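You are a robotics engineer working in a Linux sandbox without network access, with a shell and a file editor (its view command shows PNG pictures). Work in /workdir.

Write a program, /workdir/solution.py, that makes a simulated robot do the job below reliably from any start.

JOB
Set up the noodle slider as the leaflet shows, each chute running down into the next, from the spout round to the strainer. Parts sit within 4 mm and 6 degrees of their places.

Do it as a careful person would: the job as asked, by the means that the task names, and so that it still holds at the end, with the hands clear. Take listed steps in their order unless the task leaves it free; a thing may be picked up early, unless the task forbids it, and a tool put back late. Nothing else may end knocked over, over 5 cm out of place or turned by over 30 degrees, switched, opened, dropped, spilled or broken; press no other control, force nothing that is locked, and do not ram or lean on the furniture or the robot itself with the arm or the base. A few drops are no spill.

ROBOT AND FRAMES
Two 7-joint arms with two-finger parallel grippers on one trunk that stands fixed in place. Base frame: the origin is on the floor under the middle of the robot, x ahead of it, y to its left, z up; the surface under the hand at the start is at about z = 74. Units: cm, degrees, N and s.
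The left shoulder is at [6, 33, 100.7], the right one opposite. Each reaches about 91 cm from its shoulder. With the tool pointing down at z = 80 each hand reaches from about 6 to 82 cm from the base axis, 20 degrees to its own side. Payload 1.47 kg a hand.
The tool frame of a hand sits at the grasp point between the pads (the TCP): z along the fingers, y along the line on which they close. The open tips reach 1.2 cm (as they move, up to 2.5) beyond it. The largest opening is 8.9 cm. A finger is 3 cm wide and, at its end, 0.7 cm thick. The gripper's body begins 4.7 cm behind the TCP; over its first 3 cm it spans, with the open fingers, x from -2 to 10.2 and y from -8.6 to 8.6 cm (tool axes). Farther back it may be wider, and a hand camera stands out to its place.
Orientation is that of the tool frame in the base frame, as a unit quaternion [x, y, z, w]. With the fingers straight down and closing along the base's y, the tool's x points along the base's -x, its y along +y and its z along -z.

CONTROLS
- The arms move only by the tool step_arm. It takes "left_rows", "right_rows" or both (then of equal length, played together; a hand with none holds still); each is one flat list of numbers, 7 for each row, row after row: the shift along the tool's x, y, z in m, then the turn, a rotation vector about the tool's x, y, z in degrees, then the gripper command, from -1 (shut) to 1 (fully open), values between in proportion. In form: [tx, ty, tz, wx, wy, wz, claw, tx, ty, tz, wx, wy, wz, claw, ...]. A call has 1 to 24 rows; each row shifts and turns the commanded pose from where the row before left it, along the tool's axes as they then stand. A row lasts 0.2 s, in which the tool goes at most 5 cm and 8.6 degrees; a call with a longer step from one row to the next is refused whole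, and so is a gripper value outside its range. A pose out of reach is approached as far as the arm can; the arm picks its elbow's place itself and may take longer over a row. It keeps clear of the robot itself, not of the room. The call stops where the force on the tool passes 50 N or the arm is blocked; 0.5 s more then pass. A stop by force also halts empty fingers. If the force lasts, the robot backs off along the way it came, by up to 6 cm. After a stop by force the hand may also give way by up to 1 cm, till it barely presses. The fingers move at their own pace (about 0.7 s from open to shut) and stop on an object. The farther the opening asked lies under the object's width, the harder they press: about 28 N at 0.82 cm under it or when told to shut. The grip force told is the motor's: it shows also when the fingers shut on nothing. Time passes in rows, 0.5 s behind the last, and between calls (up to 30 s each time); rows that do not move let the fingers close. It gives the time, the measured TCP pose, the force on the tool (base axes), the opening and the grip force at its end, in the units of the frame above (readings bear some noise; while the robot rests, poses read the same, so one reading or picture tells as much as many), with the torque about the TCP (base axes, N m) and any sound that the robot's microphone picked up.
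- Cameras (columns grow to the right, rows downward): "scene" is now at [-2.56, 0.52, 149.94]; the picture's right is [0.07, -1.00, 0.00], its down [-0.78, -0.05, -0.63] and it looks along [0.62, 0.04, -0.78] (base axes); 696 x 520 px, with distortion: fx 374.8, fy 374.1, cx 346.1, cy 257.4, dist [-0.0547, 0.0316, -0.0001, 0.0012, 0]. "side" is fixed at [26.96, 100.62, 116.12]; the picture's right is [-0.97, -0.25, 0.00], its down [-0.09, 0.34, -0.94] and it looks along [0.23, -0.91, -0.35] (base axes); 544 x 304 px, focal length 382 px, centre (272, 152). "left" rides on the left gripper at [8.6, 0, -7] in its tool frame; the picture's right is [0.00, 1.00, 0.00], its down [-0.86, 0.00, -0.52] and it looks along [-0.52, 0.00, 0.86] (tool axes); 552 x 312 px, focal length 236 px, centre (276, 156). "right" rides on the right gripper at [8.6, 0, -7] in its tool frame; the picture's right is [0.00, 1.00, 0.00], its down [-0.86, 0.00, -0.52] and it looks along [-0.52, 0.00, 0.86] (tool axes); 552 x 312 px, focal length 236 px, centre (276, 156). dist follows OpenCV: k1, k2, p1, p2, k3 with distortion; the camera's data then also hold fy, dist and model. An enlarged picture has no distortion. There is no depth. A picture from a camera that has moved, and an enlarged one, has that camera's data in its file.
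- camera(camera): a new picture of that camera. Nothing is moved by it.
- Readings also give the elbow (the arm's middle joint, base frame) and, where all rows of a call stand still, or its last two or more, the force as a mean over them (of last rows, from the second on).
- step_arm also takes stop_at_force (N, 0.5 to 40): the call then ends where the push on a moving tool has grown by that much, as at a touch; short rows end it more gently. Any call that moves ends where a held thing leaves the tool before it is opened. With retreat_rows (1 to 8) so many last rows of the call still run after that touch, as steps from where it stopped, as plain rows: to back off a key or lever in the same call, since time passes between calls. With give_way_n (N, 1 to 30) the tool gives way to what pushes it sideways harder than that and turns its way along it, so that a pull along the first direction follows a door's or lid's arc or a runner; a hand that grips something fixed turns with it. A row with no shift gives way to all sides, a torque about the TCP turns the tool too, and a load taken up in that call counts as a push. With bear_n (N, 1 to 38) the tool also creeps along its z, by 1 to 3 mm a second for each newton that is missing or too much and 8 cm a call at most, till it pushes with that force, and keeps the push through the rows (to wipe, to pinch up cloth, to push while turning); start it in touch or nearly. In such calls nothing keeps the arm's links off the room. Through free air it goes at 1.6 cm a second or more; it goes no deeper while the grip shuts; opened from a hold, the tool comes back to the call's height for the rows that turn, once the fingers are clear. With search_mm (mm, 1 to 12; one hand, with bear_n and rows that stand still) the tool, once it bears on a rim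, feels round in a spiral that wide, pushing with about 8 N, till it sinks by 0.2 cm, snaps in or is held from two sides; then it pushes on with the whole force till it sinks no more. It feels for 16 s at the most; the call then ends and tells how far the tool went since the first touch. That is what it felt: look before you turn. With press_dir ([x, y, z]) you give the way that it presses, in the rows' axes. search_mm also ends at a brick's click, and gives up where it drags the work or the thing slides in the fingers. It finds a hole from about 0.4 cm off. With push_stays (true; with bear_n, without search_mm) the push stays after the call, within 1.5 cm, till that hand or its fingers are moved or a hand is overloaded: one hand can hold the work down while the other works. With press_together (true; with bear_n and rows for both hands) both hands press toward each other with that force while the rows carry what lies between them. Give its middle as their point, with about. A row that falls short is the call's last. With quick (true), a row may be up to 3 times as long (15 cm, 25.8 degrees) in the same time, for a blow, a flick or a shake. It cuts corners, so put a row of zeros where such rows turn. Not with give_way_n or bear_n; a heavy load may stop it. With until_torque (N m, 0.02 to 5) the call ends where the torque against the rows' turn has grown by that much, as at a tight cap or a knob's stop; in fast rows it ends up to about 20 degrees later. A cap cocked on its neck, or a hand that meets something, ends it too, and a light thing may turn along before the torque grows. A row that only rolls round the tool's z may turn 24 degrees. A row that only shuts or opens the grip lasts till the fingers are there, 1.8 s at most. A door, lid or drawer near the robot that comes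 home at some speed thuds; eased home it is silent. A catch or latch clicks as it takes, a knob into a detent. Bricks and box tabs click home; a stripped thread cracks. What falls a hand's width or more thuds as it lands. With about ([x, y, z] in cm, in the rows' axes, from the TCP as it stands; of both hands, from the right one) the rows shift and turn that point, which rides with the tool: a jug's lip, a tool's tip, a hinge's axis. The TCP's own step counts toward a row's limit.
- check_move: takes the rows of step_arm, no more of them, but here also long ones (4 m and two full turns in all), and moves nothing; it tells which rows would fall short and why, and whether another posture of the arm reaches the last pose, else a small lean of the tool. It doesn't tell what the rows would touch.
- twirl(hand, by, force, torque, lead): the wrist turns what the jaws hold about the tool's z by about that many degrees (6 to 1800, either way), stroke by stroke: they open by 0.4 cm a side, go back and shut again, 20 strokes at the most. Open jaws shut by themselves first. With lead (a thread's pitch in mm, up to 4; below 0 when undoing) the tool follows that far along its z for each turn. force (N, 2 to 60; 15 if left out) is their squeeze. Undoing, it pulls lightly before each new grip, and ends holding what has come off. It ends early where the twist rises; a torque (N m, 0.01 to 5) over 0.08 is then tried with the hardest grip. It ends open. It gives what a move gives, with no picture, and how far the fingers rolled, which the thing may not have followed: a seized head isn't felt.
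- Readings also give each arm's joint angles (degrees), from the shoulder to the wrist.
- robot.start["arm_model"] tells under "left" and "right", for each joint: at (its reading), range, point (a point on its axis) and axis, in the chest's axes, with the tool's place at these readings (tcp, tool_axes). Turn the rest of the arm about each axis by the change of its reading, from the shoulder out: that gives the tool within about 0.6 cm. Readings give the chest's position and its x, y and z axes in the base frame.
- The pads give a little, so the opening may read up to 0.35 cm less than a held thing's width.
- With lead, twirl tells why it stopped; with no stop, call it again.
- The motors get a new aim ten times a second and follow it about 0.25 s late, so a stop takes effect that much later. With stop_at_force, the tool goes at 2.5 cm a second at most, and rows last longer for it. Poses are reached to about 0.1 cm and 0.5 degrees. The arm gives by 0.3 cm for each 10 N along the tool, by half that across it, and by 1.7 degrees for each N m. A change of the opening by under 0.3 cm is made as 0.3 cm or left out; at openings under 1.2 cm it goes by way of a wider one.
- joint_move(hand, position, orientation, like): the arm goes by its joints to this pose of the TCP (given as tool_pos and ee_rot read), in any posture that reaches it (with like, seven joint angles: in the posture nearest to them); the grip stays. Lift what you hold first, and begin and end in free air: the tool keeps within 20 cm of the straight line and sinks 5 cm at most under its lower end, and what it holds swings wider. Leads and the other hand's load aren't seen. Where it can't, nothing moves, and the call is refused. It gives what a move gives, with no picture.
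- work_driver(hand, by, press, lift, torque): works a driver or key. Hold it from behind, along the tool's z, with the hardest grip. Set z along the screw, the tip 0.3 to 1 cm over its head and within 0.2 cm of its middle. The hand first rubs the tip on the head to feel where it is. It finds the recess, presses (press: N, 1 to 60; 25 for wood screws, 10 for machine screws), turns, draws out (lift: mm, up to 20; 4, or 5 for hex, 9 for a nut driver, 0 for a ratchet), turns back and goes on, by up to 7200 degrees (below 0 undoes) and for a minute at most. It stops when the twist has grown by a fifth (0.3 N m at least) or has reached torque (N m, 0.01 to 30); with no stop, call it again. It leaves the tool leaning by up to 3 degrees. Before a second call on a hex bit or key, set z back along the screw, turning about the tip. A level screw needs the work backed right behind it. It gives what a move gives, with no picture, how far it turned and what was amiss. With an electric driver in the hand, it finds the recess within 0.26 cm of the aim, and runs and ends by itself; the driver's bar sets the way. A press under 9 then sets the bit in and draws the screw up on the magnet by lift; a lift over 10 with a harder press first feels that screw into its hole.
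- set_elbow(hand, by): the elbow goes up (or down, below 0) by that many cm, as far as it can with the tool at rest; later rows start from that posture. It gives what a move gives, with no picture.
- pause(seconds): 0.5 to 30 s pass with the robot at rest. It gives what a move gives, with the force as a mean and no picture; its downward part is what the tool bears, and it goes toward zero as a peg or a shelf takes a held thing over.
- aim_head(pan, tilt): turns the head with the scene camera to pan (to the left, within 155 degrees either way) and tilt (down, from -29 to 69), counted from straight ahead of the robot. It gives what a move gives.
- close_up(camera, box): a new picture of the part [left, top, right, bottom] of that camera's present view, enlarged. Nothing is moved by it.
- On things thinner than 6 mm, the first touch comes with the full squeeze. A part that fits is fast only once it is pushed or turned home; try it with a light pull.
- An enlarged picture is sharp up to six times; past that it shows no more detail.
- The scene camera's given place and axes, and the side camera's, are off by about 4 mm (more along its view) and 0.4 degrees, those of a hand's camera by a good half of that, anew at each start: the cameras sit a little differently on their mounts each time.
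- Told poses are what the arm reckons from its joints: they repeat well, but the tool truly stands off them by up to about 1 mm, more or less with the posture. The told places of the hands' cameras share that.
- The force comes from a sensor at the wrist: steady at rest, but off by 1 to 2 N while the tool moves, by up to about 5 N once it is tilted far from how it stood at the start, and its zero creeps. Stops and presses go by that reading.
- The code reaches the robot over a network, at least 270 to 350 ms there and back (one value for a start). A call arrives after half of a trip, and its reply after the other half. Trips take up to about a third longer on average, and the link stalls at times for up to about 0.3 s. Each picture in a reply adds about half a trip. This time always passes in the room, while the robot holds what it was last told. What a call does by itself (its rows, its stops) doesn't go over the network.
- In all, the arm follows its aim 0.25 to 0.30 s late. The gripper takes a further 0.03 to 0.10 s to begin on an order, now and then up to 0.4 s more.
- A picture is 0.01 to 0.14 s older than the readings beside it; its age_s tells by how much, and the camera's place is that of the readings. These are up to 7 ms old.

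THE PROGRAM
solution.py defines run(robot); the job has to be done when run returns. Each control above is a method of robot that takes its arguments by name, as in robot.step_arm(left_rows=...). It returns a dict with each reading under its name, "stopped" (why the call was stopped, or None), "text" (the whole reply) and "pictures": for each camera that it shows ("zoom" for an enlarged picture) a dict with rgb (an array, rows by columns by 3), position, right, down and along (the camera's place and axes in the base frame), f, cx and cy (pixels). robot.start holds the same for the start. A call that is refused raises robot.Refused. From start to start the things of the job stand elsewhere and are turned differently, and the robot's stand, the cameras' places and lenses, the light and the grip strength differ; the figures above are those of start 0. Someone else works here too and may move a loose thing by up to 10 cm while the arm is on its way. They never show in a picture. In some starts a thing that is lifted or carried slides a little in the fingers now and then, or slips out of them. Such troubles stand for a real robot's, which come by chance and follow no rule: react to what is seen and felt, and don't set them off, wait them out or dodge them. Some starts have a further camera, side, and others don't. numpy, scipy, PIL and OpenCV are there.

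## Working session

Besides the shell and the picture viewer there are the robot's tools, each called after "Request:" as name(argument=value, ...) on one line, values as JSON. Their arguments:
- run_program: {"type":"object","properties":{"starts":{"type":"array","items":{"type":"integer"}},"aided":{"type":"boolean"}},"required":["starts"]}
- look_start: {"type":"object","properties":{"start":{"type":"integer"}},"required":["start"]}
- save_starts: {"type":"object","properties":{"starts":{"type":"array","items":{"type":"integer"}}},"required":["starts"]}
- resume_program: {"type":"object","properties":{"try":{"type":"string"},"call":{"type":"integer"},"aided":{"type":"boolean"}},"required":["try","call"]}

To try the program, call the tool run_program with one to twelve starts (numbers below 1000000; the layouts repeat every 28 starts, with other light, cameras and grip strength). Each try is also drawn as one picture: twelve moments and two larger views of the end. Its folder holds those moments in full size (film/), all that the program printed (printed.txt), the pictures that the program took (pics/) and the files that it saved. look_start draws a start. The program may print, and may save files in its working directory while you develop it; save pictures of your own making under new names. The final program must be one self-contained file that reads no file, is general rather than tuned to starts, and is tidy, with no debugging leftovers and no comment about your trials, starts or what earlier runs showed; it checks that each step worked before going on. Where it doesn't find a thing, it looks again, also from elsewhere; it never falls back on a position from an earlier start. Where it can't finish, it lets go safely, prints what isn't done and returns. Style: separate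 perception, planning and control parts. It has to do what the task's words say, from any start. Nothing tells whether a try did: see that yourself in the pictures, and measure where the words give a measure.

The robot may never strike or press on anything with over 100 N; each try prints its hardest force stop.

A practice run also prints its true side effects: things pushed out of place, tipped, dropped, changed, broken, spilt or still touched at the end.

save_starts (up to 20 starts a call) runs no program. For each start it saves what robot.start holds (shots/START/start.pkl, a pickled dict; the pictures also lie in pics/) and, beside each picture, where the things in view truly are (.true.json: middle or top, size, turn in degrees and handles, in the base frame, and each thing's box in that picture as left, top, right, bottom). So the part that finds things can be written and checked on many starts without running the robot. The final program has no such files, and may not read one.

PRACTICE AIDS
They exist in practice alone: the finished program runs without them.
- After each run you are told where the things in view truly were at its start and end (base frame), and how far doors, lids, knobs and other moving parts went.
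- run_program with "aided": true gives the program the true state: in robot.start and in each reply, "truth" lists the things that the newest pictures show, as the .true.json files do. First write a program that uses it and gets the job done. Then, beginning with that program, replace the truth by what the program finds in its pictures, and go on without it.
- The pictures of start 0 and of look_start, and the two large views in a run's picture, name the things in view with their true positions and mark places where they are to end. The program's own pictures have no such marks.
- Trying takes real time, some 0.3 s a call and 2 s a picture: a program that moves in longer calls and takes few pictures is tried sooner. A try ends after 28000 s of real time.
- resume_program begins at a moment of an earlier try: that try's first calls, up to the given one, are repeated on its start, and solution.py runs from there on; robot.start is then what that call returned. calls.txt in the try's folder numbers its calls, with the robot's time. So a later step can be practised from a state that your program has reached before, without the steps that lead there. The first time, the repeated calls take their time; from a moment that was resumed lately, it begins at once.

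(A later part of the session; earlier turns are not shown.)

Request:
run_program(starts=[0,1,2,3,4,5,6,7,8,9,10,11])

```text
start 0: the program ran to its end; ended at 1138 s after 667 calls; force stops 0; side effects: none; picture: runs/029_start0/film.png
truly, at the start (base frame, cm): shortest pillar middle [55.2, 44.8, 76.8], turned -165.0 degrees; noodle chute middle [34.5, -12.0, 76.4], turned 83.0 degrees; short pillar middle [64.3, 37.5, 79.7], turned -98.0 degrees; noodle chute middle [40.3, -30.0, 76.4], turned -123.0 degrees; tall pillar middle [62.2, 21.5, 82.0], turned -98.0 degrees; noodle chute middle [52.7, -25.5, 76.4], turned 93.0 degrees; tallest pillar middle [63.6, 32.2, 84.2], turned -98.0 degrees; noodle chute middle [68.7, -17.2, 76.4], turned -95.0 degrees; water pump middle [41.1, 25.1, 76.0], turned -110.0 degrees; noodle strainer middle [52.9, 52.9, 75.6], turned -105.0 degrees; dipping cup middle [52.3, 25.0, 76.8], turned 96.0 degrees; riser pipe middle [65.0, 42.9, 85.0], turned -98.0 degrees; water spout middle [36.3, 35.9, 76.1], turned -113.0 degrees; slider base middle [50.3, 0.0, 76.6], turned -90.0 degrees; pillar holder middle [63.6, 32.2, 75.0], turned -98.0 degrees
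truly, at the end (base frame, cm): shortest pillar middle [44.0, -5.5, 77.5], turned 180.0 degrees; noodle chute middle [44.0, -5.5, 81.4], turned 89.0 degrees; short pillar middle [52.5, -11.0, 79.7], turned -90.0 degrees; noodle chute middle [58.0, -2.5, 90.4], turned -90.0 degrees; tall pillar middle [58.0, -2.5, 82.0], turned -90.0 degrees; noodle chute middle [52.4, -11.0, 85.9], turned 180.0 degrees; tallest pillar middle [49.5, 3.0, 84.2], turned -90.0 degrees; noodle chute middle [49.5, 3.1, 94.9], turned 0.0 degrees; water pump middle [44.1, 10.7, 78.0], turned -90.0 degrees; noodle strainer middle [44.0, 3.2, 77.6], turned -109.0 degrees; dipping cup middle [56.1, 10.6, 78.8], turned 95.0 degrees; riser pipe middle [44.1, 10.3, 89.0], turned -90.0 degrees; water spout middle [44.1, 6.1, 99.8], turned -90.0 degrees
The noodle slider is set up.
real 1871 cpu 80

start 1: the program ran to its end; ended at 1476 s after 834 calls; force stops 0; side effects: none; picture: runs/029_start1/film.png
truly, at the start (base frame, cm): shortest pillar middle [70.6, 27.0, 76.8], turned 72.0 degrees; noodle chute middle [26.0, -36.0, 76.4], turned 91.0 degrees; short pillar middle [54.0, 27.0, 79.7], turned -93.0 degrees; noodle chute middle [36.5, -41.3, 76.4], turned -93.0 degrees; tall pillar middle [53.0, 10.9, 82.0], turned -93.0 degrees; noodle chute middle [49.9, -41.4, 76.4], turned -83.0 degrees; tallest pillar middle [53.7, 21.7, 84.2], turned -93.0 degrees; noodle chute middle [66.5, -36.1, 76.4], turned 105.0 degrees; water pump middle [49.3, 42.0, 76.0], turned 174.0 degrees; noodle strainer middle [43.4, 19.3, 75.6], turned -64.0 degrees; dipping cup middle [28.8, -8.1, 76.8], turned 40.0 degrees; riser pipe middle [54.3, 32.4, 85.0], turned -93.0 degrees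; water spout middle [34.9, 22.3, 76.1], turned 106.0 degrees; slider base middle [45.3, -10.0, 76.6], turned -90.0 degrees; pillar holder middle [53.7, 21.7, 75.0], turned -93.0 degrees; slider leaflet middle [71.4, -0.1, 87.3], turned -92.0 degrees
truly, at the end (base frame, cm): shortest pillar middle [38.9, -15.5, 77.5], turned 0.0 degrees; noodle chute middle [47.4, -21.1, 85.9], turned 180.0 degrees; short pillar middle [47.4, -21.0, 79.7], turned 180.0 degrees; noodle chute middle [52.8, -12.5, 90.4], turned -90.0 degrees; tall pillar middle [52.9, -12.5, 82.0], turned -90.0 degrees; noodle chute middle [44.3, -7.0, 94.9], turned 0.0 degrees; tallest pillar middle [44.4, -7.0, 84.2], turned -90.0 degrees; noodle chute middle [38.8, -15.5, 81.4], turned 90.0 degrees; water pump middle [38.9, 0.5, 78.0], turned -180.0 degrees; noodle strainer middle [38.9, -6.9, 77.6], turned -64.0 degrees; dipping cup middle [50.9, 0.5, 78.8], turned 39.0 degrees; riser pipe middle [38.9, 0.1, 89.0], turned -90.0 degrees; water spout middle [38.9, -4.0, 99.8], turned -90.0 degrees
The noodle slider is set up.
real 2493 cpu 90

start 2: the program ran to its end; ended at 1508 s after 803 calls; force stops 0; side effects: none; picture: runs/029_start2/film.png
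truly, at the start (base frame, cm): shortest pillar middle [48.3, 39.4, 76.8], turned 115.0 degrees; noodle chute middle [32.8, 0.8, 76.4], turned -99.0 degrees; short pillar middle [59.5, 36.9, 79.7], turned -90.0 degrees; noodle chute middle [35.6, -34.9, 76.4], turned 60.0 degrees; tall pillar middle [59.5, 20.7, 82.0], turned -90.0 degrees; noodle chute middle [53.8, -27.4, 76.4], turned -92.0 degrees; tallest pillar middle [59.5, 31.5, 84.2], turned -90.0 degrees; noodle chute middle [64.9, -37.5, 76.4], turned 84.0 degrees; water pump middle [71.7, 32.4, 76.0], turned -8.0 degrees; noodle strainer middle [43.5, 25.4, 75.6], turned -66.0 degrees; dipping cup middle [76.8, 41.9, 76.8], turned -23.0 degrees; riser pipe middle [59.5, 42.3, 85.0], turned -90.0 degrees; water spout middle [32.6, 13.6, 76.1], turned 23.0 degrees; slider base middle [50.3, 0.0, 76.6], turned -90.0 degrees; pillar holder middle [59.5, 31.5, 75.0], turned -90.0 degrees; slider leaflet middle [78.8, 2.3, 87.3], turned -101.0 degrees
truly, at the end (base frame, cm): shortest pillar middle [44.0, -5.4, 77.5], turned 90.0 degrees; noodle chute middle [52.5, -10.9, 85.9], turned 180.0 degrees; short pillar middle [52.4, -11.0, 79.7], turned 180.0 degrees; noodle chute middle [49.5, 3.1, 94.9], turned 0.0 degrees; tall pillar middle [57.9, -2.5, 82.0], turned -91.0 degrees; noodle chute middle [57.9, -2.5, 90.4], turned -91.0 degrees; tallest pillar middle [49.5, 3.1, 84.2], turned -90.0 degrees; noodle chute middle [44.0, -5.4, 81.4], turned 90.0 degrees; water pump middle [44.0, 10.7, 78.0], turned 0.0 degrees; noodle strainer middle [44.0, 3.2, 77.6], turned -71.0 degrees; dipping cup middle [56.0, 10.6, 78.8], turned -20.0 degrees; riser pipe middle [44.0, 10.3, 89.0], turned -90.0 degrees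; water spout middle [43.9, 6.1, 99.8], turned -90.0 degrees
At the short pillar: the short pillar slipped out of the fingers.
At the short pillar: the right hand can't take over the short pillar.
The noodle slider is set up.
real 2482 cpu 153

start 3: the program ran to its end; ended at 1981 s after 1140 calls; force stops 0; side effects: none; picture: runs/029_start3/film.png
truly, at the start (base frame, cm): shortest pillar middle [27.1, 18.4, 76.8], turned -3.0 degrees; noodle chute middle [28.2, -12.1, 76.4], turned 108.0 degrees; short pillar middle [57.5, 34.3, 79.7], turned -102.0 degrees; noodle chute middle [38.1, -31.2, 76.4], turned -99.0 degrees; tall pillar middle [54.0, 18.4, 82.0], turned -102.0 degrees; noodle chute middle [54.1, -30.6, 76.4], turned 69.0 degrees; tallest pillar middle [56.4, 29.0, 84.2], turned -102.0 degrees; noodle chute middle [60.4, -2.7, 76.4], turned -88.0 degrees; water pump middle [44.2, 30.9, 76.0], turned 113.0 degrees; noodle strainer middle [26.5, 10.8, 75.6], turned -152.0 degrees; dipping cup middle [34.4, 32.0, 76.8], turned 171.0 degrees; riser pipe middle [58.7, 39.5, 85.0], turned -102.0 degrees; water spout middle [39.2, 45.0, 76.1], turned -25.0 degrees; slider base middle [45.3, -5.0, 76.6], turned -90.0 degrees; slider leaflet middle [78.8, -0.5, 87.3], turned -91.0 degrees; pillar holder middle [56.4, 29.0, 75.0], turned -102.0 degrees
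truly, at the end (base frame, cm): shortest pillar middle [38.8, -10.5, 77.5], turned 0.0 degrees; noodle chute middle [38.8, -10.5, 81.4], turned 90.0 degrees; short pillar middle [47.3, -16.0, 79.7], turned -90.0 degrees; noodle chute middle [47.3, -16.0, 85.9], turned -180.0 degrees; tall pillar middle [52.8, -7.5, 82.0], turned -90.0 degrees; noodle chute middle [44.3, -2.0, 94.9], turned 0.0 degrees; tallest pillar middle [44.3, -2.0, 84.2], turned -90.0 degrees; noodle chute middle [52.8, -7.4, 90.4], turned -89.0 degrees; water pump middle [38.7, 5.6, 78.0], turned 90.0 degrees; noodle strainer middle [38.8, -1.9, 77.6], turned -153.0 degrees; dipping cup middle [50.8, 5.7, 78.8], turned 169.0 degrees; riser pipe middle [38.7, 5.2, 89.0], turned -90.0 degrees; water spout middle [38.8, 1.0, 99.8], turned -90.0 degrees
At the pump: the pump doesn't go in.
The noodle slider is set up.
real 3321 cpu 93

start 4: the program ran to its end; ended at 1314 s after 738 calls; force stops 0; side effects: none; picture: runs/029_start4/film.png
truly, at the start (base frame, cm): shortest pillar middle [61.9, 16.0, 76.8], turned 48.0 degrees; noodle chute middle [34.1, -16.6, 76.4], turned 18.0 degrees; short pillar middle [58.5, 42.7, 79.7], turned -91.0 degrees; noodle chute middle [39.1, -30.5, 76.4], turned -101.0 degrees; tall pillar middle [58.1, 26.5, 82.0], turned -91.0 degrees; noodle chute middle [46.5, -24.0, 76.4], turned 88.0 degrees; tallest pillar middle [58.4, 37.3, 84.2], turned -91.0 degrees; noodle chute middle [58.5, -23.2, 76.4], turned -118.0 degrees; water pump middle [43.0, 30.5, 76.0], turned -150.0 degrees; noodle strainer middle [32.6, 52.7, 75.6], turned -179.0 degrees; dipping cup middle [48.3, 46.6, 76.8], turned -20.0 degrees; riser pipe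 middle [58.7, 48.1, 85.0], turned -91.0 degrees; water spout middle [25.3, 22.3, 76.1], turned -96.0 degrees; slider base middle [45.3, 5.0, 76.6], turned -90.0 degrees; pillar holder middle [58.4, 37.3, 75.0], turned -91.0 degrees; slider leaflet middle [77.2, 8.4, 87.3], turned -93.0 degrees
truly, at the end (base frame, cm): shortest pillar middle [39.0, -0.5, 77.5], turned 90.0 degrees; noodle chute middle [39.0, -0.5, 81.4], turned 90.0 degrees; short pillar middle [47.5, -6.0, 79.7], turned -90.0 degrees; noodle chute middle [53.0, 2.5, 90.4], turned -90.0 degrees; tall pillar middle [53.0, 2.5, 82.0], turned -90.0 degrees; noodle chute middle [44.5, 8.0, 94.9], turned 0.0 degrees; tallest pillar middle [44.5, 8.0, 84.2], turned -90.0 degrees; noodle chute middle [47.5, -6.0, 85.9], turned -180.0 degrees; water pump middle [39.1, 15.7, 78.0], turned 180.0 degrees; noodle strainer middle [39.0, 8.1, 77.6], turned 179.0 degrees; dipping cup middle [51.1, 15.6, 78.8], turned -18.0 degrees; riser pipe middle [39.1, 15.3, 89.0], turned -90.0 degrees; water spout middle [39.0, 11.1, 99.8], turned -90.0 degrees
At the chute on the tallest pillar: the chute slipped out of the fingers.
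The noodle slider is set up.
real 2170 cpu 106

start 5: the program ran to its end; ended at 1880 s after 1058 calls; force stops 0; side effects: none; picture: runs/029_start5/film.png
truly, at the start (base frame, cm): shortest pillar middle [47.8, 30.5, 76.8], turned 24.0 degrees; noodle chute middle [36.7, -30.5, 76.4], turned 90.0 degrees; short pillar middle [64.6, 39.2, 79.7], turned -82.0 degrees; noodle chute middle [43.6, -26.7, 76.4], turned -93.0 degrees; tall pillar middle [66.8, 23.1, 82.0], turned -82.0 degrees; noodle chute middle [51.2, -26.1, 76.4], turned 89.0 degrees; tallest pillar middle [65.4, 33.8, 84.2], turned -82.0 degrees; noodle chute middle [62.2, -32.0, 76.4], turned -107.0 degrees; water pump middle [30.2, 8.5, 76.0], turned 35.0 degrees; noodle strainer middle [48.6, 22.4, 75.6], turned -14.0 degrees; dipping cup middle [48.5, 39.5, 76.8], turned -81.0 degrees; riser pipe middle [63.9, 44.5, 85.0], turned -82.0 degrees; water spout middle [33.5, 36.6, 76.1], turned -172.0 degrees; slider base middle [50.3, 0.0, 76.6], turned -90.0 degrees; pillar holder middle [65.4, 33.8, 75.0], turned -82.0 degrees; slider leaflet middle [81.5, -3.1, 87.3], turned -92.0 degrees
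truly, at the end (base frame, cm): shortest pillar middle [44.0, -5.5, 77.5], turned 0.0 degrees; noodle chute middle [49.5, 3.0, 94.9], turned 0.0 degrees; short pillar middle [52.5, -11.0, 79.7], turned -90.0 degrees; noodle chute middle [58.0, -2.5, 90.4], turned -90.0 degrees; tall pillar middle [58.0, -2.5, 82.0], turned -91.0 degrees; noodle chute middle [52.5, -11.0, 85.9], turned 180.0 degrees; tallest pillar middle [49.5, 3.0, 84.2], turned -90.0 degrees; noodle chute middle [44.0, -5.5, 81.4], turned 90.0 degrees; water pump middle [44.1, 10.7, 78.0], turned 0.0 degrees; noodle strainer middle [44.0, 3.1, 77.6], turned -14.0 degrees; dipping cup middle [56.1, 10.6, 78.8], turned -87.0 degrees; riser pipe middle [44.1, 10.3, 89.0], turned -90.0 degrees; water spout middle [44.1, 6.1, 99.8], turned -90.0 degrees
At the pump: the pump doesn't go in.
The noodle slider is set up.
real 3210 cpu 90

start 6: the program ran to its end; ended at 1493 s after 822 calls; force stops 0; side effects: none; picture: runs/029_start6/film.png
truly, at the start (base frame, cm): shortest pillar middle [36.0, 47.0, 76.8], turned -120.0 degrees; noodle chute middle [29.1, -35.4, 76.4], turned -77.0 degrees; short pillar middle [57.2, 40.6, 79.7], turned -88.0 degrees; noodle chute middle [49.1, -27.5, 76.4], turned -129.0 degrees; tall pillar middle [57.7, 24.4, 82.0], turned -88.0 degrees; noodle chute middle [62.2, -4.2, 76.4], turned -92.0 degrees; tallest pillar middle [57.4, 35.2, 84.2], turned -88.0 degrees; noodle chute middle [60.2, -29.9, 76.4], turned -96.0 degrees; water pump middle [60.9, 10.6, 76.0], turned -4.0 degrees; noodle strainer middle [28.8, 32.0, 75.6], turned 79.0 degrees; dipping cup middle [29.7, 20.7, 76.8], turned -74.0 degrees; riser pipe middle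 [57.1, 46.0, 85.0], turned -88.0 degrees; water spout middle [27.5, 3.0, 76.1], turned 34.0 degrees; slider base middle [45.3, 0.0, 76.6], turned -90.0 degrees; slider leaflet middle [77.4, 1.0, 87.3], turned -88.0 degrees; pillar holder middle [57.4, 35.2, 75.0], turned -88.0 degrees
truly, at the end (base frame, cm): shortest pillar middle [39.1, -5.8, 77.5], turned -89.0 degrees; noodle chute middle [44.6, 2.7, 94.9], turned 0.0 degrees; short pillar middle [47.7, -11.2, 79.7], turned -89.0 degrees; noodle chute middle [47.7, -11.3, 85.9], turned -179.0 degrees; tall pillar middle [53.1, -2.7, 82.0], turned -89.0 degrees; noodle chute middle [53.1, -2.7, 90.4], turned -89.0 degrees; tallest pillar middle [44.6, 2.7, 84.2], turned -90.0 degrees; noodle chute middle [39.1, -5.8, 81.4], turned 91.0 degrees; water pump middle [39.0, 10.3, 78.0], turned 0.0 degrees; noodle strainer middle [39.0, 2.8, 77.6], turned 75.0 degrees; dipping cup middle [50.9, 10.4, 78.8], turned -76.0 degrees; riser pipe middle [39.1, 9.9, 89.0], turned -90.0 degrees; water spout middle [39.1, 5.7, 99.8], turned -90.0 degrees
The noodle slider is set up.
real 2550 cpu 87

start 7: the program ran to its end; ended at 2497 s after 1344 calls; force stops 0; side effects: none; picture: runs/029_start7/film.png
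truly, at the start (base frame, cm): shortest pillar middle [70.4, 44.8, 76.8], turned 82.0 degrees; noodle chute middle [27.8, -33.5, 76.4], turned 85.0 degrees; short pillar middle [52.8, 39.8, 79.7], turned -90.0 degrees; noodle chute middle [40.3, -32.7, 76.4], turned -103.0 degrees; tall pillar middle [52.8, 23.6, 82.0], turned -90.0 degrees; noodle chute middle [52.0, -25.2, 76.4], turned -96.0 degrees; tallest pillar middle [52.8, 34.4, 84.2], turned -90.0 degrees; noodle chute middle [56.6, -40.9, 76.4], turned 6.0 degrees; water pump middle [33.6, 22.4, 76.0], turned -10.0 degrees; noodle strainer middle [69.0, 24.2, 75.6], turned -80.0 degrees; dipping cup middle [42.8, 41.7, 76.8], turned -72.0 degrees; riser pipe middle [52.8, 45.2, 85.0], turned -90.0 degrees; water spout middle [27.7, 15.0, 76.1], turned 171.0 degrees; slider base middle [45.3, 0.0, 76.6], turned -90.0 degrees; pillar holder middle [52.8, 34.4, 75.0], turned -90.0 degrees; slider leaflet middle [74.3, -7.5, 87.3], turned -108.0 degrees
truly, at the end (base frame, cm): shortest pillar middle [39.0, -5.5, 77.5], turned 90.0 degrees; noodle chute middle [39.0, -5.4, 81.4], turned 90.0 degrees; short pillar middle [47.5, -11.0, 79.7], turned -91.0 degrees; noodle chute middle [53.0, -2.5, 90.4], turned -90.0 degrees; tall pillar middle [53.0, -2.5, 82.0], turned -90.0 degrees; noodle chute middle [47.5, -11.0, 85.9], turned 179.0 degrees; tallest pillar middle [44.5, 3.0, 84.2], turned -91.0 degrees; noodle chute middle [44.5, 3.0, 94.9], turned 0.0 degrees; water pump middle [39.0, 10.7, 78.0], turned 0.0 degrees; noodle strainer middle [39.0, 3.1, 77.6], turned -80.0 degrees; dipping cup middle [51.0, 10.7, 78.8], turned -153.0 degrees; riser pipe middle [39.1, 10.3, 89.0], turned -90.0 degrees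; water spout middle [39.2, 6.1, 99.8], turned -90.0 degrees
At the dipping cup: the dipping cup slipped out of the fingers.
At the dipping cup: the dipping cup doesn't stay in its place.
At the dipping cup: the fingers didn't shut on the dipping cup.
At the dipping cup: the dipping cup slipped out of the fingers.
At the dipping cup: the dipping cup doesn't show well in the fingers.
At the dipping cup: the dipping cup doesn't sit right.
The noodle slider is set up.
real 3902 cpu 193

start 8: the program ran to its end; ended at 1304 s after 709 calls; force stops 0; side effects: none; picture: runs/029_start8/film.png
truly, at the start (base frame, cm): shortest pillar middle [66.5, -8.2, 76.8], turned -163.0 degrees; noodle chute middle [33.5, -14.1, 76.4], turned -75.0 degrees; short pillar middle [50.6, 42.7, 79.7], turned -99.0 degrees; noodle chute middle [42.4, -29.4, 76.4], turned -90.0 degrees; tall pillar middle [48.2, 26.7, 82.0], turned -99.0 degrees; noodle chute middle [51.1, -24.8, 76.4], turned 75.0 degrees; tallest pillar middle [49.8, 37.4, 84.2], turned -99.0 degrees; noodle chute middle [64.1, -20.4, 76.4], turned -116.0 degrees; water pump middle [66.8, 13.2, 76.0], turned -64.0 degrees; noodle strainer middle [64.8, 56.8, 75.6], turned -132.0 degrees; dipping cup middle [38.1, 39.4, 76.8], turned -22.0 degrees; riser pipe middle [51.5, 48.1, 85.0], turned -99.0 degrees; water spout middle [34.5, 22.5, 76.1], turned 103.0 degrees; pillar holder middle [49.8, 37.4, 75.0], turned -99.0 degrees; slider base middle [50.3, 5.0, 76.6], turned -90.0 degrees; slider leaflet middle [84.4, 8.1, 87.3], turned -93.0 degrees
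truly, at the end (base frame, cm): shortest pillar middle [44.0, -0.5, 77.5], turned 180.0 degrees; noodle chute middle [57.9, 2.5, 90.4], turned -90.0 degrees; short pillar middle [52.5, -6.0, 79.7], turned 180.0 degrees; noodle chute middle [49.5, 8.0, 94.9], turned 0.0 degrees; tall pillar middle [58.0, 2.5, 82.0], turned -90.0 degrees; noodle chute middle [44.0, -0.5, 81.4], turned 90.0 degrees; tallest pillar middle [49.5, 8.0, 84.2], turned -90.0 degrees; noodle chute middle [52.5, -6.0, 85.9], turned 180.0 degrees; water pump middle [44.0, 15.7, 78.0], turned -90.0 degrees; noodle strainer middle [44.0, 8.1, 77.6], turned -131.0 degrees; dipping cup middle [56.0, 15.6, 78.8], turned -26.0 degrees; riser pipe middle [44.1, 15.3, 89.0], turned -90.0 degrees; water spout middle [44.1, 11.1, 99.8], turned -90.0 degrees; pillar holder middle [49.8, 37.4, 75.0], turned -99.0 degrees
At the short pillar: the short pillar slipped out of the fingers.
The noodle slider is set up.
real 2160 cpu 108

start 9: the program ran to its end; ended at 1281 s after 713 calls; force stops 0; side effects: none; picture: runs/029_start9/film.png
truly, at the start (base frame, cm): shortest pillar middle [59.2, 18.7, 76.8], turned 160.0 degrees; noodle chute middle [36.5, -27.9, 76.4], turned 84.0 degrees; short pillar middle [62.1, 40.8, 79.7], turned -87.0 degrees; noodle chute middle [46.9, -25.6, 76.4], turned -100.0 degrees; tall pillar middle [63.0, 24.6, 82.0], turned -87.0 degrees; noodle chute middle [55.2, -30.9, 76.4], turned 93.0 degrees; tallest pillar middle [62.4, 35.4, 84.2], turned -87.0 degrees; noodle chute middle [70.6, -31.7, 76.4], turned 71.0 degrees; water pump middle [36.1, -0.4, 76.0], turned 16.0 degrees; noodle strainer middle [41.3, 42.6, 75.6], turned -132.0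 degrees; dipping cup middle [43.7, 26.6, 76.8], turned -172.0 degrees; riser pipe middle [61.9, 46.2, 85.0], turned -87.0 degrees; water spout middle [38.6, 12.6, 76.1], turned -89.0 degrees; slider base middle [55.3, 0.0, 76.6], turned -90.0 degrees; pillar holder middle [62.4, 35.4, 75.0], turned -87.0 degrees
truly, at the end (base frame, cm): shortest pillar middle [49.0, -5.5, 77.5], turned 180.0 degrees; noodle chute middle [49.0, -5.5, 81.4], turned 90.0 degrees; short pillar middle [57.5, -11.0, 79.7], turned 180.0 degrees; noodle chute middle [63.0, -2.5, 90.4], turned -90.0 degrees; tall pillar middle [63.0, -2.5, 82.0], turned -90.0 degrees; noodle chute middle [57.5, -11.0, 85.9], turned 179.0 degrees; tallest pillar middle [54.5, 3.0, 84.2], turned -90.0 degrees; noodle chute middle [54.5, 3.0, 94.9], turned 0.0 degrees; water pump middle [49.1, 10.7, 78.0], turned 0.0 degrees; noodle strainer middle [49.0, 3.1, 77.6], turned -133.0 degrees; dipping cup middle [61.1, 10.6, 78.8], turned -170.0 degrees; riser pipe middle [49.0, 10.3, 89.0], turned -90.0 degrees; water spout middle [49.0, 6.1, 99.8], turned -90.0 degrees
At the spout: the spout slipped out of the fingers.
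The noodle slider is set up.
real 2117 cpu 85

start 10: the program ran to its end; ended at 1462 s after 798 calls; force stops 0; side effects: none; picture: runs/029_start10/film.png
truly, at the start (base frame, cm): shortest pillar middle [26.5, 25.5, 76.8], turned -56.0 degrees; noodle chute middle [24.6, -37.7, 76.4], turned 86.0 degrees; short pillar middle [55.4, 30.8, 79.7], turned -93.0 degrees; noodle chute middle [32.3, -35.5, 76.4], turned -94.0 degrees; tall pillar middle [54.6, 14.6, 82.0], turned -93.0 degrees; noodle chute middle [49.6, -34.4, 76.4], turned 95.0 degrees; tallest pillar middle [55.1, 25.4, 84.2], turned -93.0 degrees; noodle chute middle [56.2, -30.0, 76.4], turned 88.0 degrees; water pump middle [73.3, 20.9, 76.0], turned 81.0 degrees; noodle strainer middle [28.1, 11.2, 75.6], turned -91.0 degrees; dipping cup middle [45.7, 49.9, 76.8], turned -105.0 degrees; riser pipe middle [55.7, 36.2, 85.0], turned -93.0 degrees; water spout middle [39.3, 23.1, 76.1], turned -65.0 degrees; slider base middle [45.3, -5.0, 76.6], turned -90.0 degrees; pillar holder middle [55.1, 25.4, 75.0], turned -93.0 degrees; slider leaflet middle [78.6, -8.8, 87.3], turned -91.0 degrees
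truly, at the end (base frame, cm): shortest pillar middle [39.0, -10.5, 77.5], turned -90.0 degrees; noodle chute middle [47.5, -16.0, 85.9], turned -180.0 degrees; short pillar middle [47.5, -16.0, 79.7], turned -90.0 degrees; noodle chute middle [53.0, -7.5, 90.4], turned -90.0 degrees; tall pillar middle [53.0, -7.5, 82.0], turned -90.0 degrees; noodle chute middle [44.5, -2.0, 94.9], turned 0.0 degrees; tallest pillar middle [44.5, -2.0, 84.2], turned -90.0 degrees; noodle chute middle [39.0, -10.5, 81.4], turned 90.0 degrees; water pump middle [38.9, 5.7, 78.0], turned 90.0 degrees; noodle strainer middle [39.0, -1.9, 77.6], turned -91.0 degrees; dipping cup middle [50.9, 5.6, 78.8], turned -99.0 degrees; riser pipe middle [39.0, 5.3, 89.0], turned -90.0 degrees; water spout middle [39.0, 1.1, 99.8], turned -90.0 degrees
At the chute on the shortest pillar: the chute is no longer between the fingers.
At the chute on the tall pillar: the left arm stopped: it fell short.
At the chute on the tall pillar: the left arm stopped: it fell short.
At the chute on the tall pillar: the left arm stopped: it fell short.
The noodle slider is set up.
real 2367 cpu 92

start 11: the program ran to its end; ended at 1153 s after 645 calls; force stops 0; side effects: none; picture: runs/029_start11/film.png
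truly, at the start (base frame, cm): shortest pillar middle [53.0, 21.0, 76.8], turned 84.0 degrees; noodle chute middle [39.2, -41.3, 76.4], turned -68.0 degrees; short pillar middle [69.5, 29.7, 79.7], turned -89.0 degrees; noodle chute middle [48.7, -43.4, 76.4], turned -84.0 degrees; tall pillar middle [69.7, 13.5, 82.0], turned -89.0 degrees; noodle chute middle [57.6, -36.3, 76.4], turned 97.0 degrees; tallest pillar middle [69.6, 24.3, 84.2], turned -89.0 degrees; noodle chute middle [68.9, -40.8, 76.4], turned 89.0 degrees; water pump middle [58.9, 33.5, 76.0], turned -41.0 degrees; noodle strainer middle [70.9, 2.5, 75.6], turned -3.0 degrees; dipping cup middle [40.9, 24.7, 76.8], turned 105.0 degrees; riser pipe middle [69.4, 35.1, 85.0], turned -89.0 degrees; water spout middle [48.9, 15.1, 76.1], turned -3.0 degrees; slider base middle [55.3, -10.0, 76.6], turned -90.0 degrees
truly, at the end (base frame, cm): shortest pillar middle [49.0, -15.6, 77.5], turned 91.0 degrees; noodle chute middle [63.0, -12.5, 90.4], turned -90.0 degrees; short pillar middle [57.5, -21.1, 79.7], turned -179.0 degrees; noodle chute middle [54.5, -7.1, 94.9], turned 1.0 degrees; tall pillar middle [63.0, -12.5, 82.0], turned -90.0 degrees; noodle chute middle [57.5, -21.1, 85.9], turned -179.0 degrees; tallest pillar middle [54.5, -7.1, 84.2], turned -90.0 degrees; noodle chute middle [49.0, -15.6, 81.4], turned 90.0 degrees; water pump middle [49.0, 0.5, 78.0], turned 0.0 degrees; noodle strainer middle [49.0, -7.0, 77.6], turned 18.0 degrees; dipping cup middle [61.0, 0.5, 78.8], turned 100.0 degrees; riser pipe middle [49.0, 0.1, 89.0], turned -90.0 degrees; water spout middle [49.0, -4.1, 99.8], turned -90.0 degrees
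The noodle slider is set up.
real 1906 cpu 73
```

```bash
cd /workdir; ls -la e?.py exp?.py tmp/*.py | head -80; ls runs | tr '\n' ' '; grep -l "bear_n" *.py tmp/*.py
```

```text
-rw-r--r-- 1 agent agent 14227 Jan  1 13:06 e1.py
-rw-r--r-- 1 agent agent 21067 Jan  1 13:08 e2.py
-rw-r--r-- 1 agent agent  3296 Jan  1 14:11 e3.py
-rw-r--r-- 1 agent agent   414 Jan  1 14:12 e4.py
-rw-r--r-- 1 agent agent   444 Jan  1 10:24 ed.py
-rw-r--r-- 1 agent agent  1712 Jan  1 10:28 exp1.py
-rw-r--r-- 1 agent agent  2684 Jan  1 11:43 exp2.py
-rw-r--r-- 1 agent agent   925 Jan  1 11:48 exp3.py
-rw-r--r-- 1 agent agent  1226 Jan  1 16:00 tmp/a.py
-rw-r--r-- 1 agent agent  1667 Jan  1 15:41 tmp/b.py
-rw-r--r-- 1 agent agent 14475 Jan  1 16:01 tmp/e.py
-rw-r--r-- 1 agent agent  3983 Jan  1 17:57 tmp/e1.py
-rw-r--r-- 1 agent agent 16002 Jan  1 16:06 tmp/edit_a.py
-rw-r--r-- 1 agent agent 24364 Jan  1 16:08 tmp/edit_b.py
-rw-r--r-- 1 agent agent  4473 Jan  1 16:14 tmp/edit_c.py
-rw-r--r-- 1 agent agent  2820 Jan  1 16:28 tmp/edit_d.py
-rw-r--r-- 1 agent agent  1984 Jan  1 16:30 tmp/edit_e.py
-rw-r--r-- 1 agent agent  3982 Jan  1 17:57 tmp/ho.py
-rw-r--r-- 1 agent agent   670 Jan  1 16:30 tmp/init.py
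-rw-r--r-- 1 agent agent   849 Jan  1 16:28 tmp/nr.py
-rw-r--r-- 1 agent agent   489 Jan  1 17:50 tmp/p1.py
-rw-r--r-- 1 agent agent   589 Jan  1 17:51 tmp/p2.py
-rw-r--r-- 1 agent agent   141 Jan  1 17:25 tmp/q.py
-rw-r--r-- 1 agent agent  1196 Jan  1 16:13 tmp/why.py
-rw-r--r-- 1 agent agent   909 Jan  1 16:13 tmp/why2.py
-rw-r--r-- 1 agent agent  2106 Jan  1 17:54 tmp/x_short.py
002_start0 003_start0 004_start0 005_start0 006_start0 007_start0 008_start0 009_start0 009_start2 010_start0 011_start0 012_start11 013_start0 014_start0 015_start0 016_start0 017_start0 018_start0 019_start0 020_start0 021_start2 021_start3 021_start4 021_start5 021_start6 021_start7 022_start2 022_start5 023_start0 023_start1 023_start10 023_start11 023_start12 023_start13 023_start3 023_start4 023_start5 023_start7 023_start8 023_start9 024_start4 025_start4 026_start0 027_start0 028_start0 029_start0 029_start1 029_start10 029_start11 029_start2 029_start3 029_start4 029_start5 029_start6 029_start7 029_start8 029_start9 
```

```bash
cd /workdir && cat npk.py pokes.py errs.py | head -90; for s in 0 1 2 3 4 5 6 7 8 9 10 11; do echo -n "$s: "; awk '/^==/{if(n)printf "%s:%d ",name,c; name=$2 substr($5,1,6); c=0; n=1} /^   poke/{c++} END{printf "%s:%d\n",name,c}' runs/029_start$s/detail.txt | tr ' ' '\n' | grep -v ':1$' | tr '\n' ' '; echo; done
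```

```text
import glob,sys,collections
tab=collections.defaultdict(list)
for d in sorted(glob.glob('runs/%s_start*'%sys.argv[1]),key=lambda d:int(d.split('start')[1])):
    step=None;n=0
    for l in open(d+'/detail.txt'):
        if l.startswith('=='):
            if n: tab[step].append('%dx'%n)
            step=l[3:].split(' call')[0]; n=0
        if 'poke' in l:
            n+=1
            if 'True' in l: tab[step].append(str(n)); n=0
for k,v in tab.items(): print(k.ljust(30),*v)
import sys,re,glob
for d in sorted(glob.glob('runs/%s_start*'%sys.argv[1]),key=lambda d:int(d.split('start')[1])):
    out=[];n=0
    for l in open(d+'/detail.txt'):
        if l.startswith('=='): name=l[3:].split(' call')[0].replace('chute on the ','c-').replace(' pillar',''); n=0
        if 'poke' in l:
            n+=1
            if 'True' in l and n>1: out.append('%s:%d'%(name,n))
    print(d.split('_')[1],*out)
from dev import *
import sys
NAMES={'base':'slider base','holder':'pillar holder','riser':'riser pipe','cup':'dipping cup','strainer':'noodle strainer','pump':'water pump','chute':'noodle chute','spout':'water spout','p0':'shortest pillar','p1':'short pillar','p2':'tall pillar','p3':'tallest pillar'}
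def events(d):
    tr=None; out=[]
    for e in load(d+'/log.pkl'):
        if e[0]=='truth': tr=e[2] if isinstance(e[2],list) else e[2]['things']
        if e[0]=='fit' and e[1]['stage'] in('measure','measure_hold','measure_seat'):
            r=e[1]; S=SH[r['shape']].shape; c=apply(r['pose'],S.centre)
            ts=[t for t in tr if t['name']==NAMES[r['shape']]]
            if not ts: continue
            t=min(ts,key=lambda t:np.linalg.norm(c-t['centre']))
            out.append((r,c-t['centre'],wrap(heading(r['pose'][:,0])-t['yaw'],90),t))
    return out
if __name__=='__main__':
  for d in sorted(glob.glob('runs/%s_start*'%sys.argv[1])):
    print(d); ev=events(d); seat=None
    for k,(r,e,y,t) in enumerate(ev):
        if r['stage']=='measure_seat': seat=(r,e,y); n=0
        if r['stage']=='measure_hold' and 'credit' in r and seat:
            n+=1
            if n==2 and (len(sys.argv)<3 or r['shape'] in sys.argv[2:]):
                cam=run_views(d[5:])[r['views'][0]]; 
                print('  %-8s %s seat %s %.1f hold %s %.1f aim %s look %s'%(r['shape'],cam.camera[0],seat[1],seat[2],e,y if r['shape'] not in('cup','strainer') else 0,(seat[1]-e)[:2],cam.pose[:3,2].round(1)))
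0: strainert:2 pumpt:2 
1: dipping46:2 strainert:2 pumpt:8 shortest249:2 tall358:2 chutetalles:7 spoutt:2 
2: pumpt:2 short316:0 chuteshort:4 
3: strainert:4 pumpt:44 pumpt:12 
4: strainert:4 pumpt:2 chutetalles:0 
5: pumpt:44 pumpt:5 
6: dipping42:2 strainert:5 pumpt:16 chuteshorte:3 
7: dipping42:0 dipping79:0 dipping119:0 dipping158:0 dipping197:22 dipping542:4 dipping631:2 pumpt:11 
8: pumpt:2 short296:0 
9: pumpt:3 spoutt:0 
10: strainert:2 pumpt:4 shortest204:2 chuteshorte:0 chutetall:0 chutetall:0 spoutt:4 
11: pumpt:2 
```

```bash
cd /workdir && cat exp1.py exp2.py exp3.py; python npk.py 029; python npk.py 023
```

```text
def run(robot):
    np.set_printoptions(precision=2, suppress=True, linewidth=200, floatmode="fixed")
    link = Link(robot); arm = Arm(link, "left")
    out = open("detail.txt", "w")
    r = Arm(link, "right"); r.jump(PARKING["right"])
    start = shift(50, 8, 100) @ turn(Z, 90) @ DOWN
    arm.jump(start)
    cmd = [start]
    def go(poses, tag):
        steps = [invert(a) @ b for a, b in zip([cmd[0], *poses], poses)]
        rows = [float(v) for s in steps for v in (*s[:3, 3] / 100, *rotation_vector(s), 1)]
        link.call("step_arm", left_rows=rows); cmd[0] = poses[-1]
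        print(tag, (arm.pose - cmd[0])[:3, 3], rotation_vector(arm.pose @ invert(cmd[0])), "tip", apply(arm.pose, (0, 0, 17))[:2] - apply(cmd[0], (0, 0, 17))[:2], np.array(link.readings["left_joint angles"]).round(1).tolist(), file=out, flush=True)
    def line(d, n): return [shift(*(np.array(d) * k / n)) @ cmd[0] for k in range(1, n + 1)]
    go(line((0, 0, -10), 6), "down10")
    go([cmd[0]] * 10, "wait")
    go([cmd[0]] * 10, "wait")
    for k in range(6): go(line((0, 0.04, 0), 1), "y+")
    for k in range(6): go(line((0, -0.04, 0), 1), "y-")
    for k in range(2):
        go(line((0, 0, 1), 3), "up1"); go(line((0, 0, -0.5), 5), "dn.5"); go(line((0, 0, -0.5), 5), "dn.5")
    rng = np.random.default_rng(1)
    for k in range(5):
        go(line(rng.normal(size=3) * 1.5, 3), "rand")
        c = cmd[0]; n = 16
        go([nudged(c, (1 - j / n) * np.array([0.25 * np.cos(j * np.pi / 2), 0.25 * np.sin(j * np.pi / 2), 0.2 * np.sin(j * np.pi / 2), 1.2 * np.cos(j * np.pi / 2), 1.2 * np.sin(j * np.pi / 2), 1.2 * np.cos(j * np.pi / 2)])) for j in range(1, n + 1)], "  degauss")
        go(line((0, 0, -0.5), 5), "  dn.5")

def _quick(self):
    self.eyes.errors["scene"]=nudged(np.eye(4),np.array([.08,.01,.1,.04,.14,.18]))
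    self.eyes.errors["left"]=nudged(np.eye(4),np.array([.09,.23,.15,.1,-.25,-.09]))
    self.eyes.errors["right"]=nudged(np.eye(4),np.array([-.02,.04,.05,.16,.12,.02]))
    self.table=74.03
def _prep(self):
    _quick(self)
    self.base.pose=shift(50.34,.03,74.03)@turn(Z,-90.2)
    self.holder.pose=shift(63.8,32.2,74.03)@turn(Z,82)
    self.things[1].pose=shift(83.6,-55.2,74)@turn(Z,88)
    for s in self.steps[:-2]:
        t=next(t for t in self.things if t.kind is s.kind and t.pose is None); t.pose,t.step=self.base.pose@s.place,s
    for t in self.things:
        if t.kind is RISER: t.pose=shift(65.2,43,74.75)@turn(Z,82)
        if t.kind is SPOUT: t.pose=shift(36.3,35.9,74.03)@turn(Z,-113)@shift(-3.7)
Job.prepare=_prep
def _tr(self,tag):
    r=self.link.call("camera",camera="scene")
    print(tag,[(t["centre"],t["yaw"],t["tilt"]) for t in r["truth"] if any(k in t["name"] for k in("riser","spout"))])
BIAS={"riser pipe":-0.2,"spout":0.1}
def _poke(self, arm, target, entry):
    foot = arm.hold[:3, 3]
    arm.lower_onto(foot, target + (entry + 0.25) * Z)
    unloaded = arm.force
    def go(level, aside, most):
        r=arm.slide((target[2] + level - apply(arm.pose, foot)[2]) * Z + aside, pace=0.15, stop_at_force=most + 8)
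        print(level, apply(arm.pose, foot) - target, arm.force - unloaded, arm.link.readings[arm.side + "_moment"], r, [l for l in arm.link.readings["text"].splitlines() if "ound" in l or "click" in l])
        return apply(arm.pose, foot)[2] - target[2]
    if go(entry-.35,0*X,6)>entry-.1:
        arm.slide(.9*Z,pace=.4); return False
    if arm.thing.name=="riser pipe" and FIRM:
        go(-1.9,0*X,32); print(arm.link.readings["text"][-300:]); arm.slide(2.7*Z,pace=.3); print(apply(arm.pose, foot) - target, arm.force - unloaded); _tr(self,"pulled")
    go(0.3,self.base.pose[:3,0]*BIAS[arm.thing.name],6)
    go(-0.15,0*X,20)
    if arm.thing.name=="spout":
        home=arm.pose.copy(); P=self.base.pose@PUMP_SEAT@shift(z=4)
        def rocked(a): return shift(z=-0.05)@P@turn(Y,a)@invert(P)@home
        arm.play([rocked(a) for a in np.linspace(0,-3.6,8)]+[rocked(-3.6)]*2); _tr(self,"rocked"); print(arm.force-unloaded)
        arm.play([rocked(a) for a in np.linspace(-3.6,-0.6,8)]+[rocked(-0.6)]*2); _tr(self,"back")
        arm.opening=3.2; held=arm.thing; arm.thing=None; arm.play([arm.pose]*2); _tr(self,"opened")
        for t in (1,5,25): self.link.call("pause",seconds=t); _tr(self,"waited %d"%t)
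        arm.thing=held
    return True
FIRM=False
Job.poke=_poke
_wrap(Job,"mount",lambda self,r,step:_tr(self,step.name))

_wrap(Job, "poke", lambda self, r, arm, target, entry: _say("   poke", r, apply(arm.pose, arm.hold[:3, 3]) - target, arm.force))
def _run(robot):
    job = Job(robot)
    job.prepare()
    for step in job.steps:
        for attempt in range(3):
            if any(thing.step is step for thing in job.things): break
            try:
                job.mount(step)
            except (Trouble, IndexError) as t:
                print("TROUBLE", step.name, _calls[0], repr(t)[:80])
                for arm in job.arms.values():
                    if arm.thing is not None: return
                    if distance_between(arm.pose, PARKING[arm.side]) > 2:
                        arm.set_opening(min(max(arm.width, arm.opening)+1.5,8.8)); arm.move(arm.pose @ shift(z=-7)); job.park(arm)
                job.update(job.scene_views())
        else: return
    for arm in job.arms.values():
        job.park(arm)
    print("ALL")
dipping cup                    1 2 1 1 1 1 2 9 13x 4 2 1 1 1 1
strainer                       2 2 1 1 3 4 1 5 1 1 1 2 1
pump                           2 8 2 44 12 2 44 5 16 11 2 3 4 2
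shortest pillar                1 2 1 1 1 1 1 1 1 1 2 1
tallest pillar                 1 1 1 1 1 1 1 1 1 1 1 1
tall pillar                    1 2 1 1 1 1 1 1 1 1 1 1
short pillar                   1 1 1 1 1 1 1 1 1 1 1 1 1
chute on the shortest pillar   1 1 1 1 1 1 3 1 1 1 1 1
chute on the short pillar      1 1 4 1 1 1 1 1 1 1 1 1
chute on the tall pillar       1 1 1 1 1 1 1 1 1 1 1 1
chute on the tallest pillar    1 7 1 1 1 1 1 1 1 1 1 1
riser pipe                     1 1 1 1 1 1 1 1 1 1 1 1
spout                          1 2 1 1 1 1 1 1 1 1 4 1
dipping cup                    1 8 1 1 1 1 3 1 1 1 2
strainer                       1 1 1 1 1 3 4 1 1 1 1 1
pump                           6 2 1 6 3 29x 1 2 5 9 2
shortest pillar                1 2 1 1 3 1 1 2 1 1 1
tallest pillar                 1 1x 1 1 1 1 1 1 1 1
tall pillar                    1 1 1 1 2 1 1 1 1 2
short pillar                   1 1 1 1 15x 1 1 15x 15x 1 1 1
chute on the shortest pillar   1 1 1 1 1 1 3 1
chute on the short pillar      1 1 1 1 1 1 1 1
chute on the tall pillar       1 1 1 1 4 1
chute on the tallest pillar    1 4 1 1 2 1
riser pipe                     1 1 1 15 1 1 1
spout                          1 1 1 1 1 2
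```

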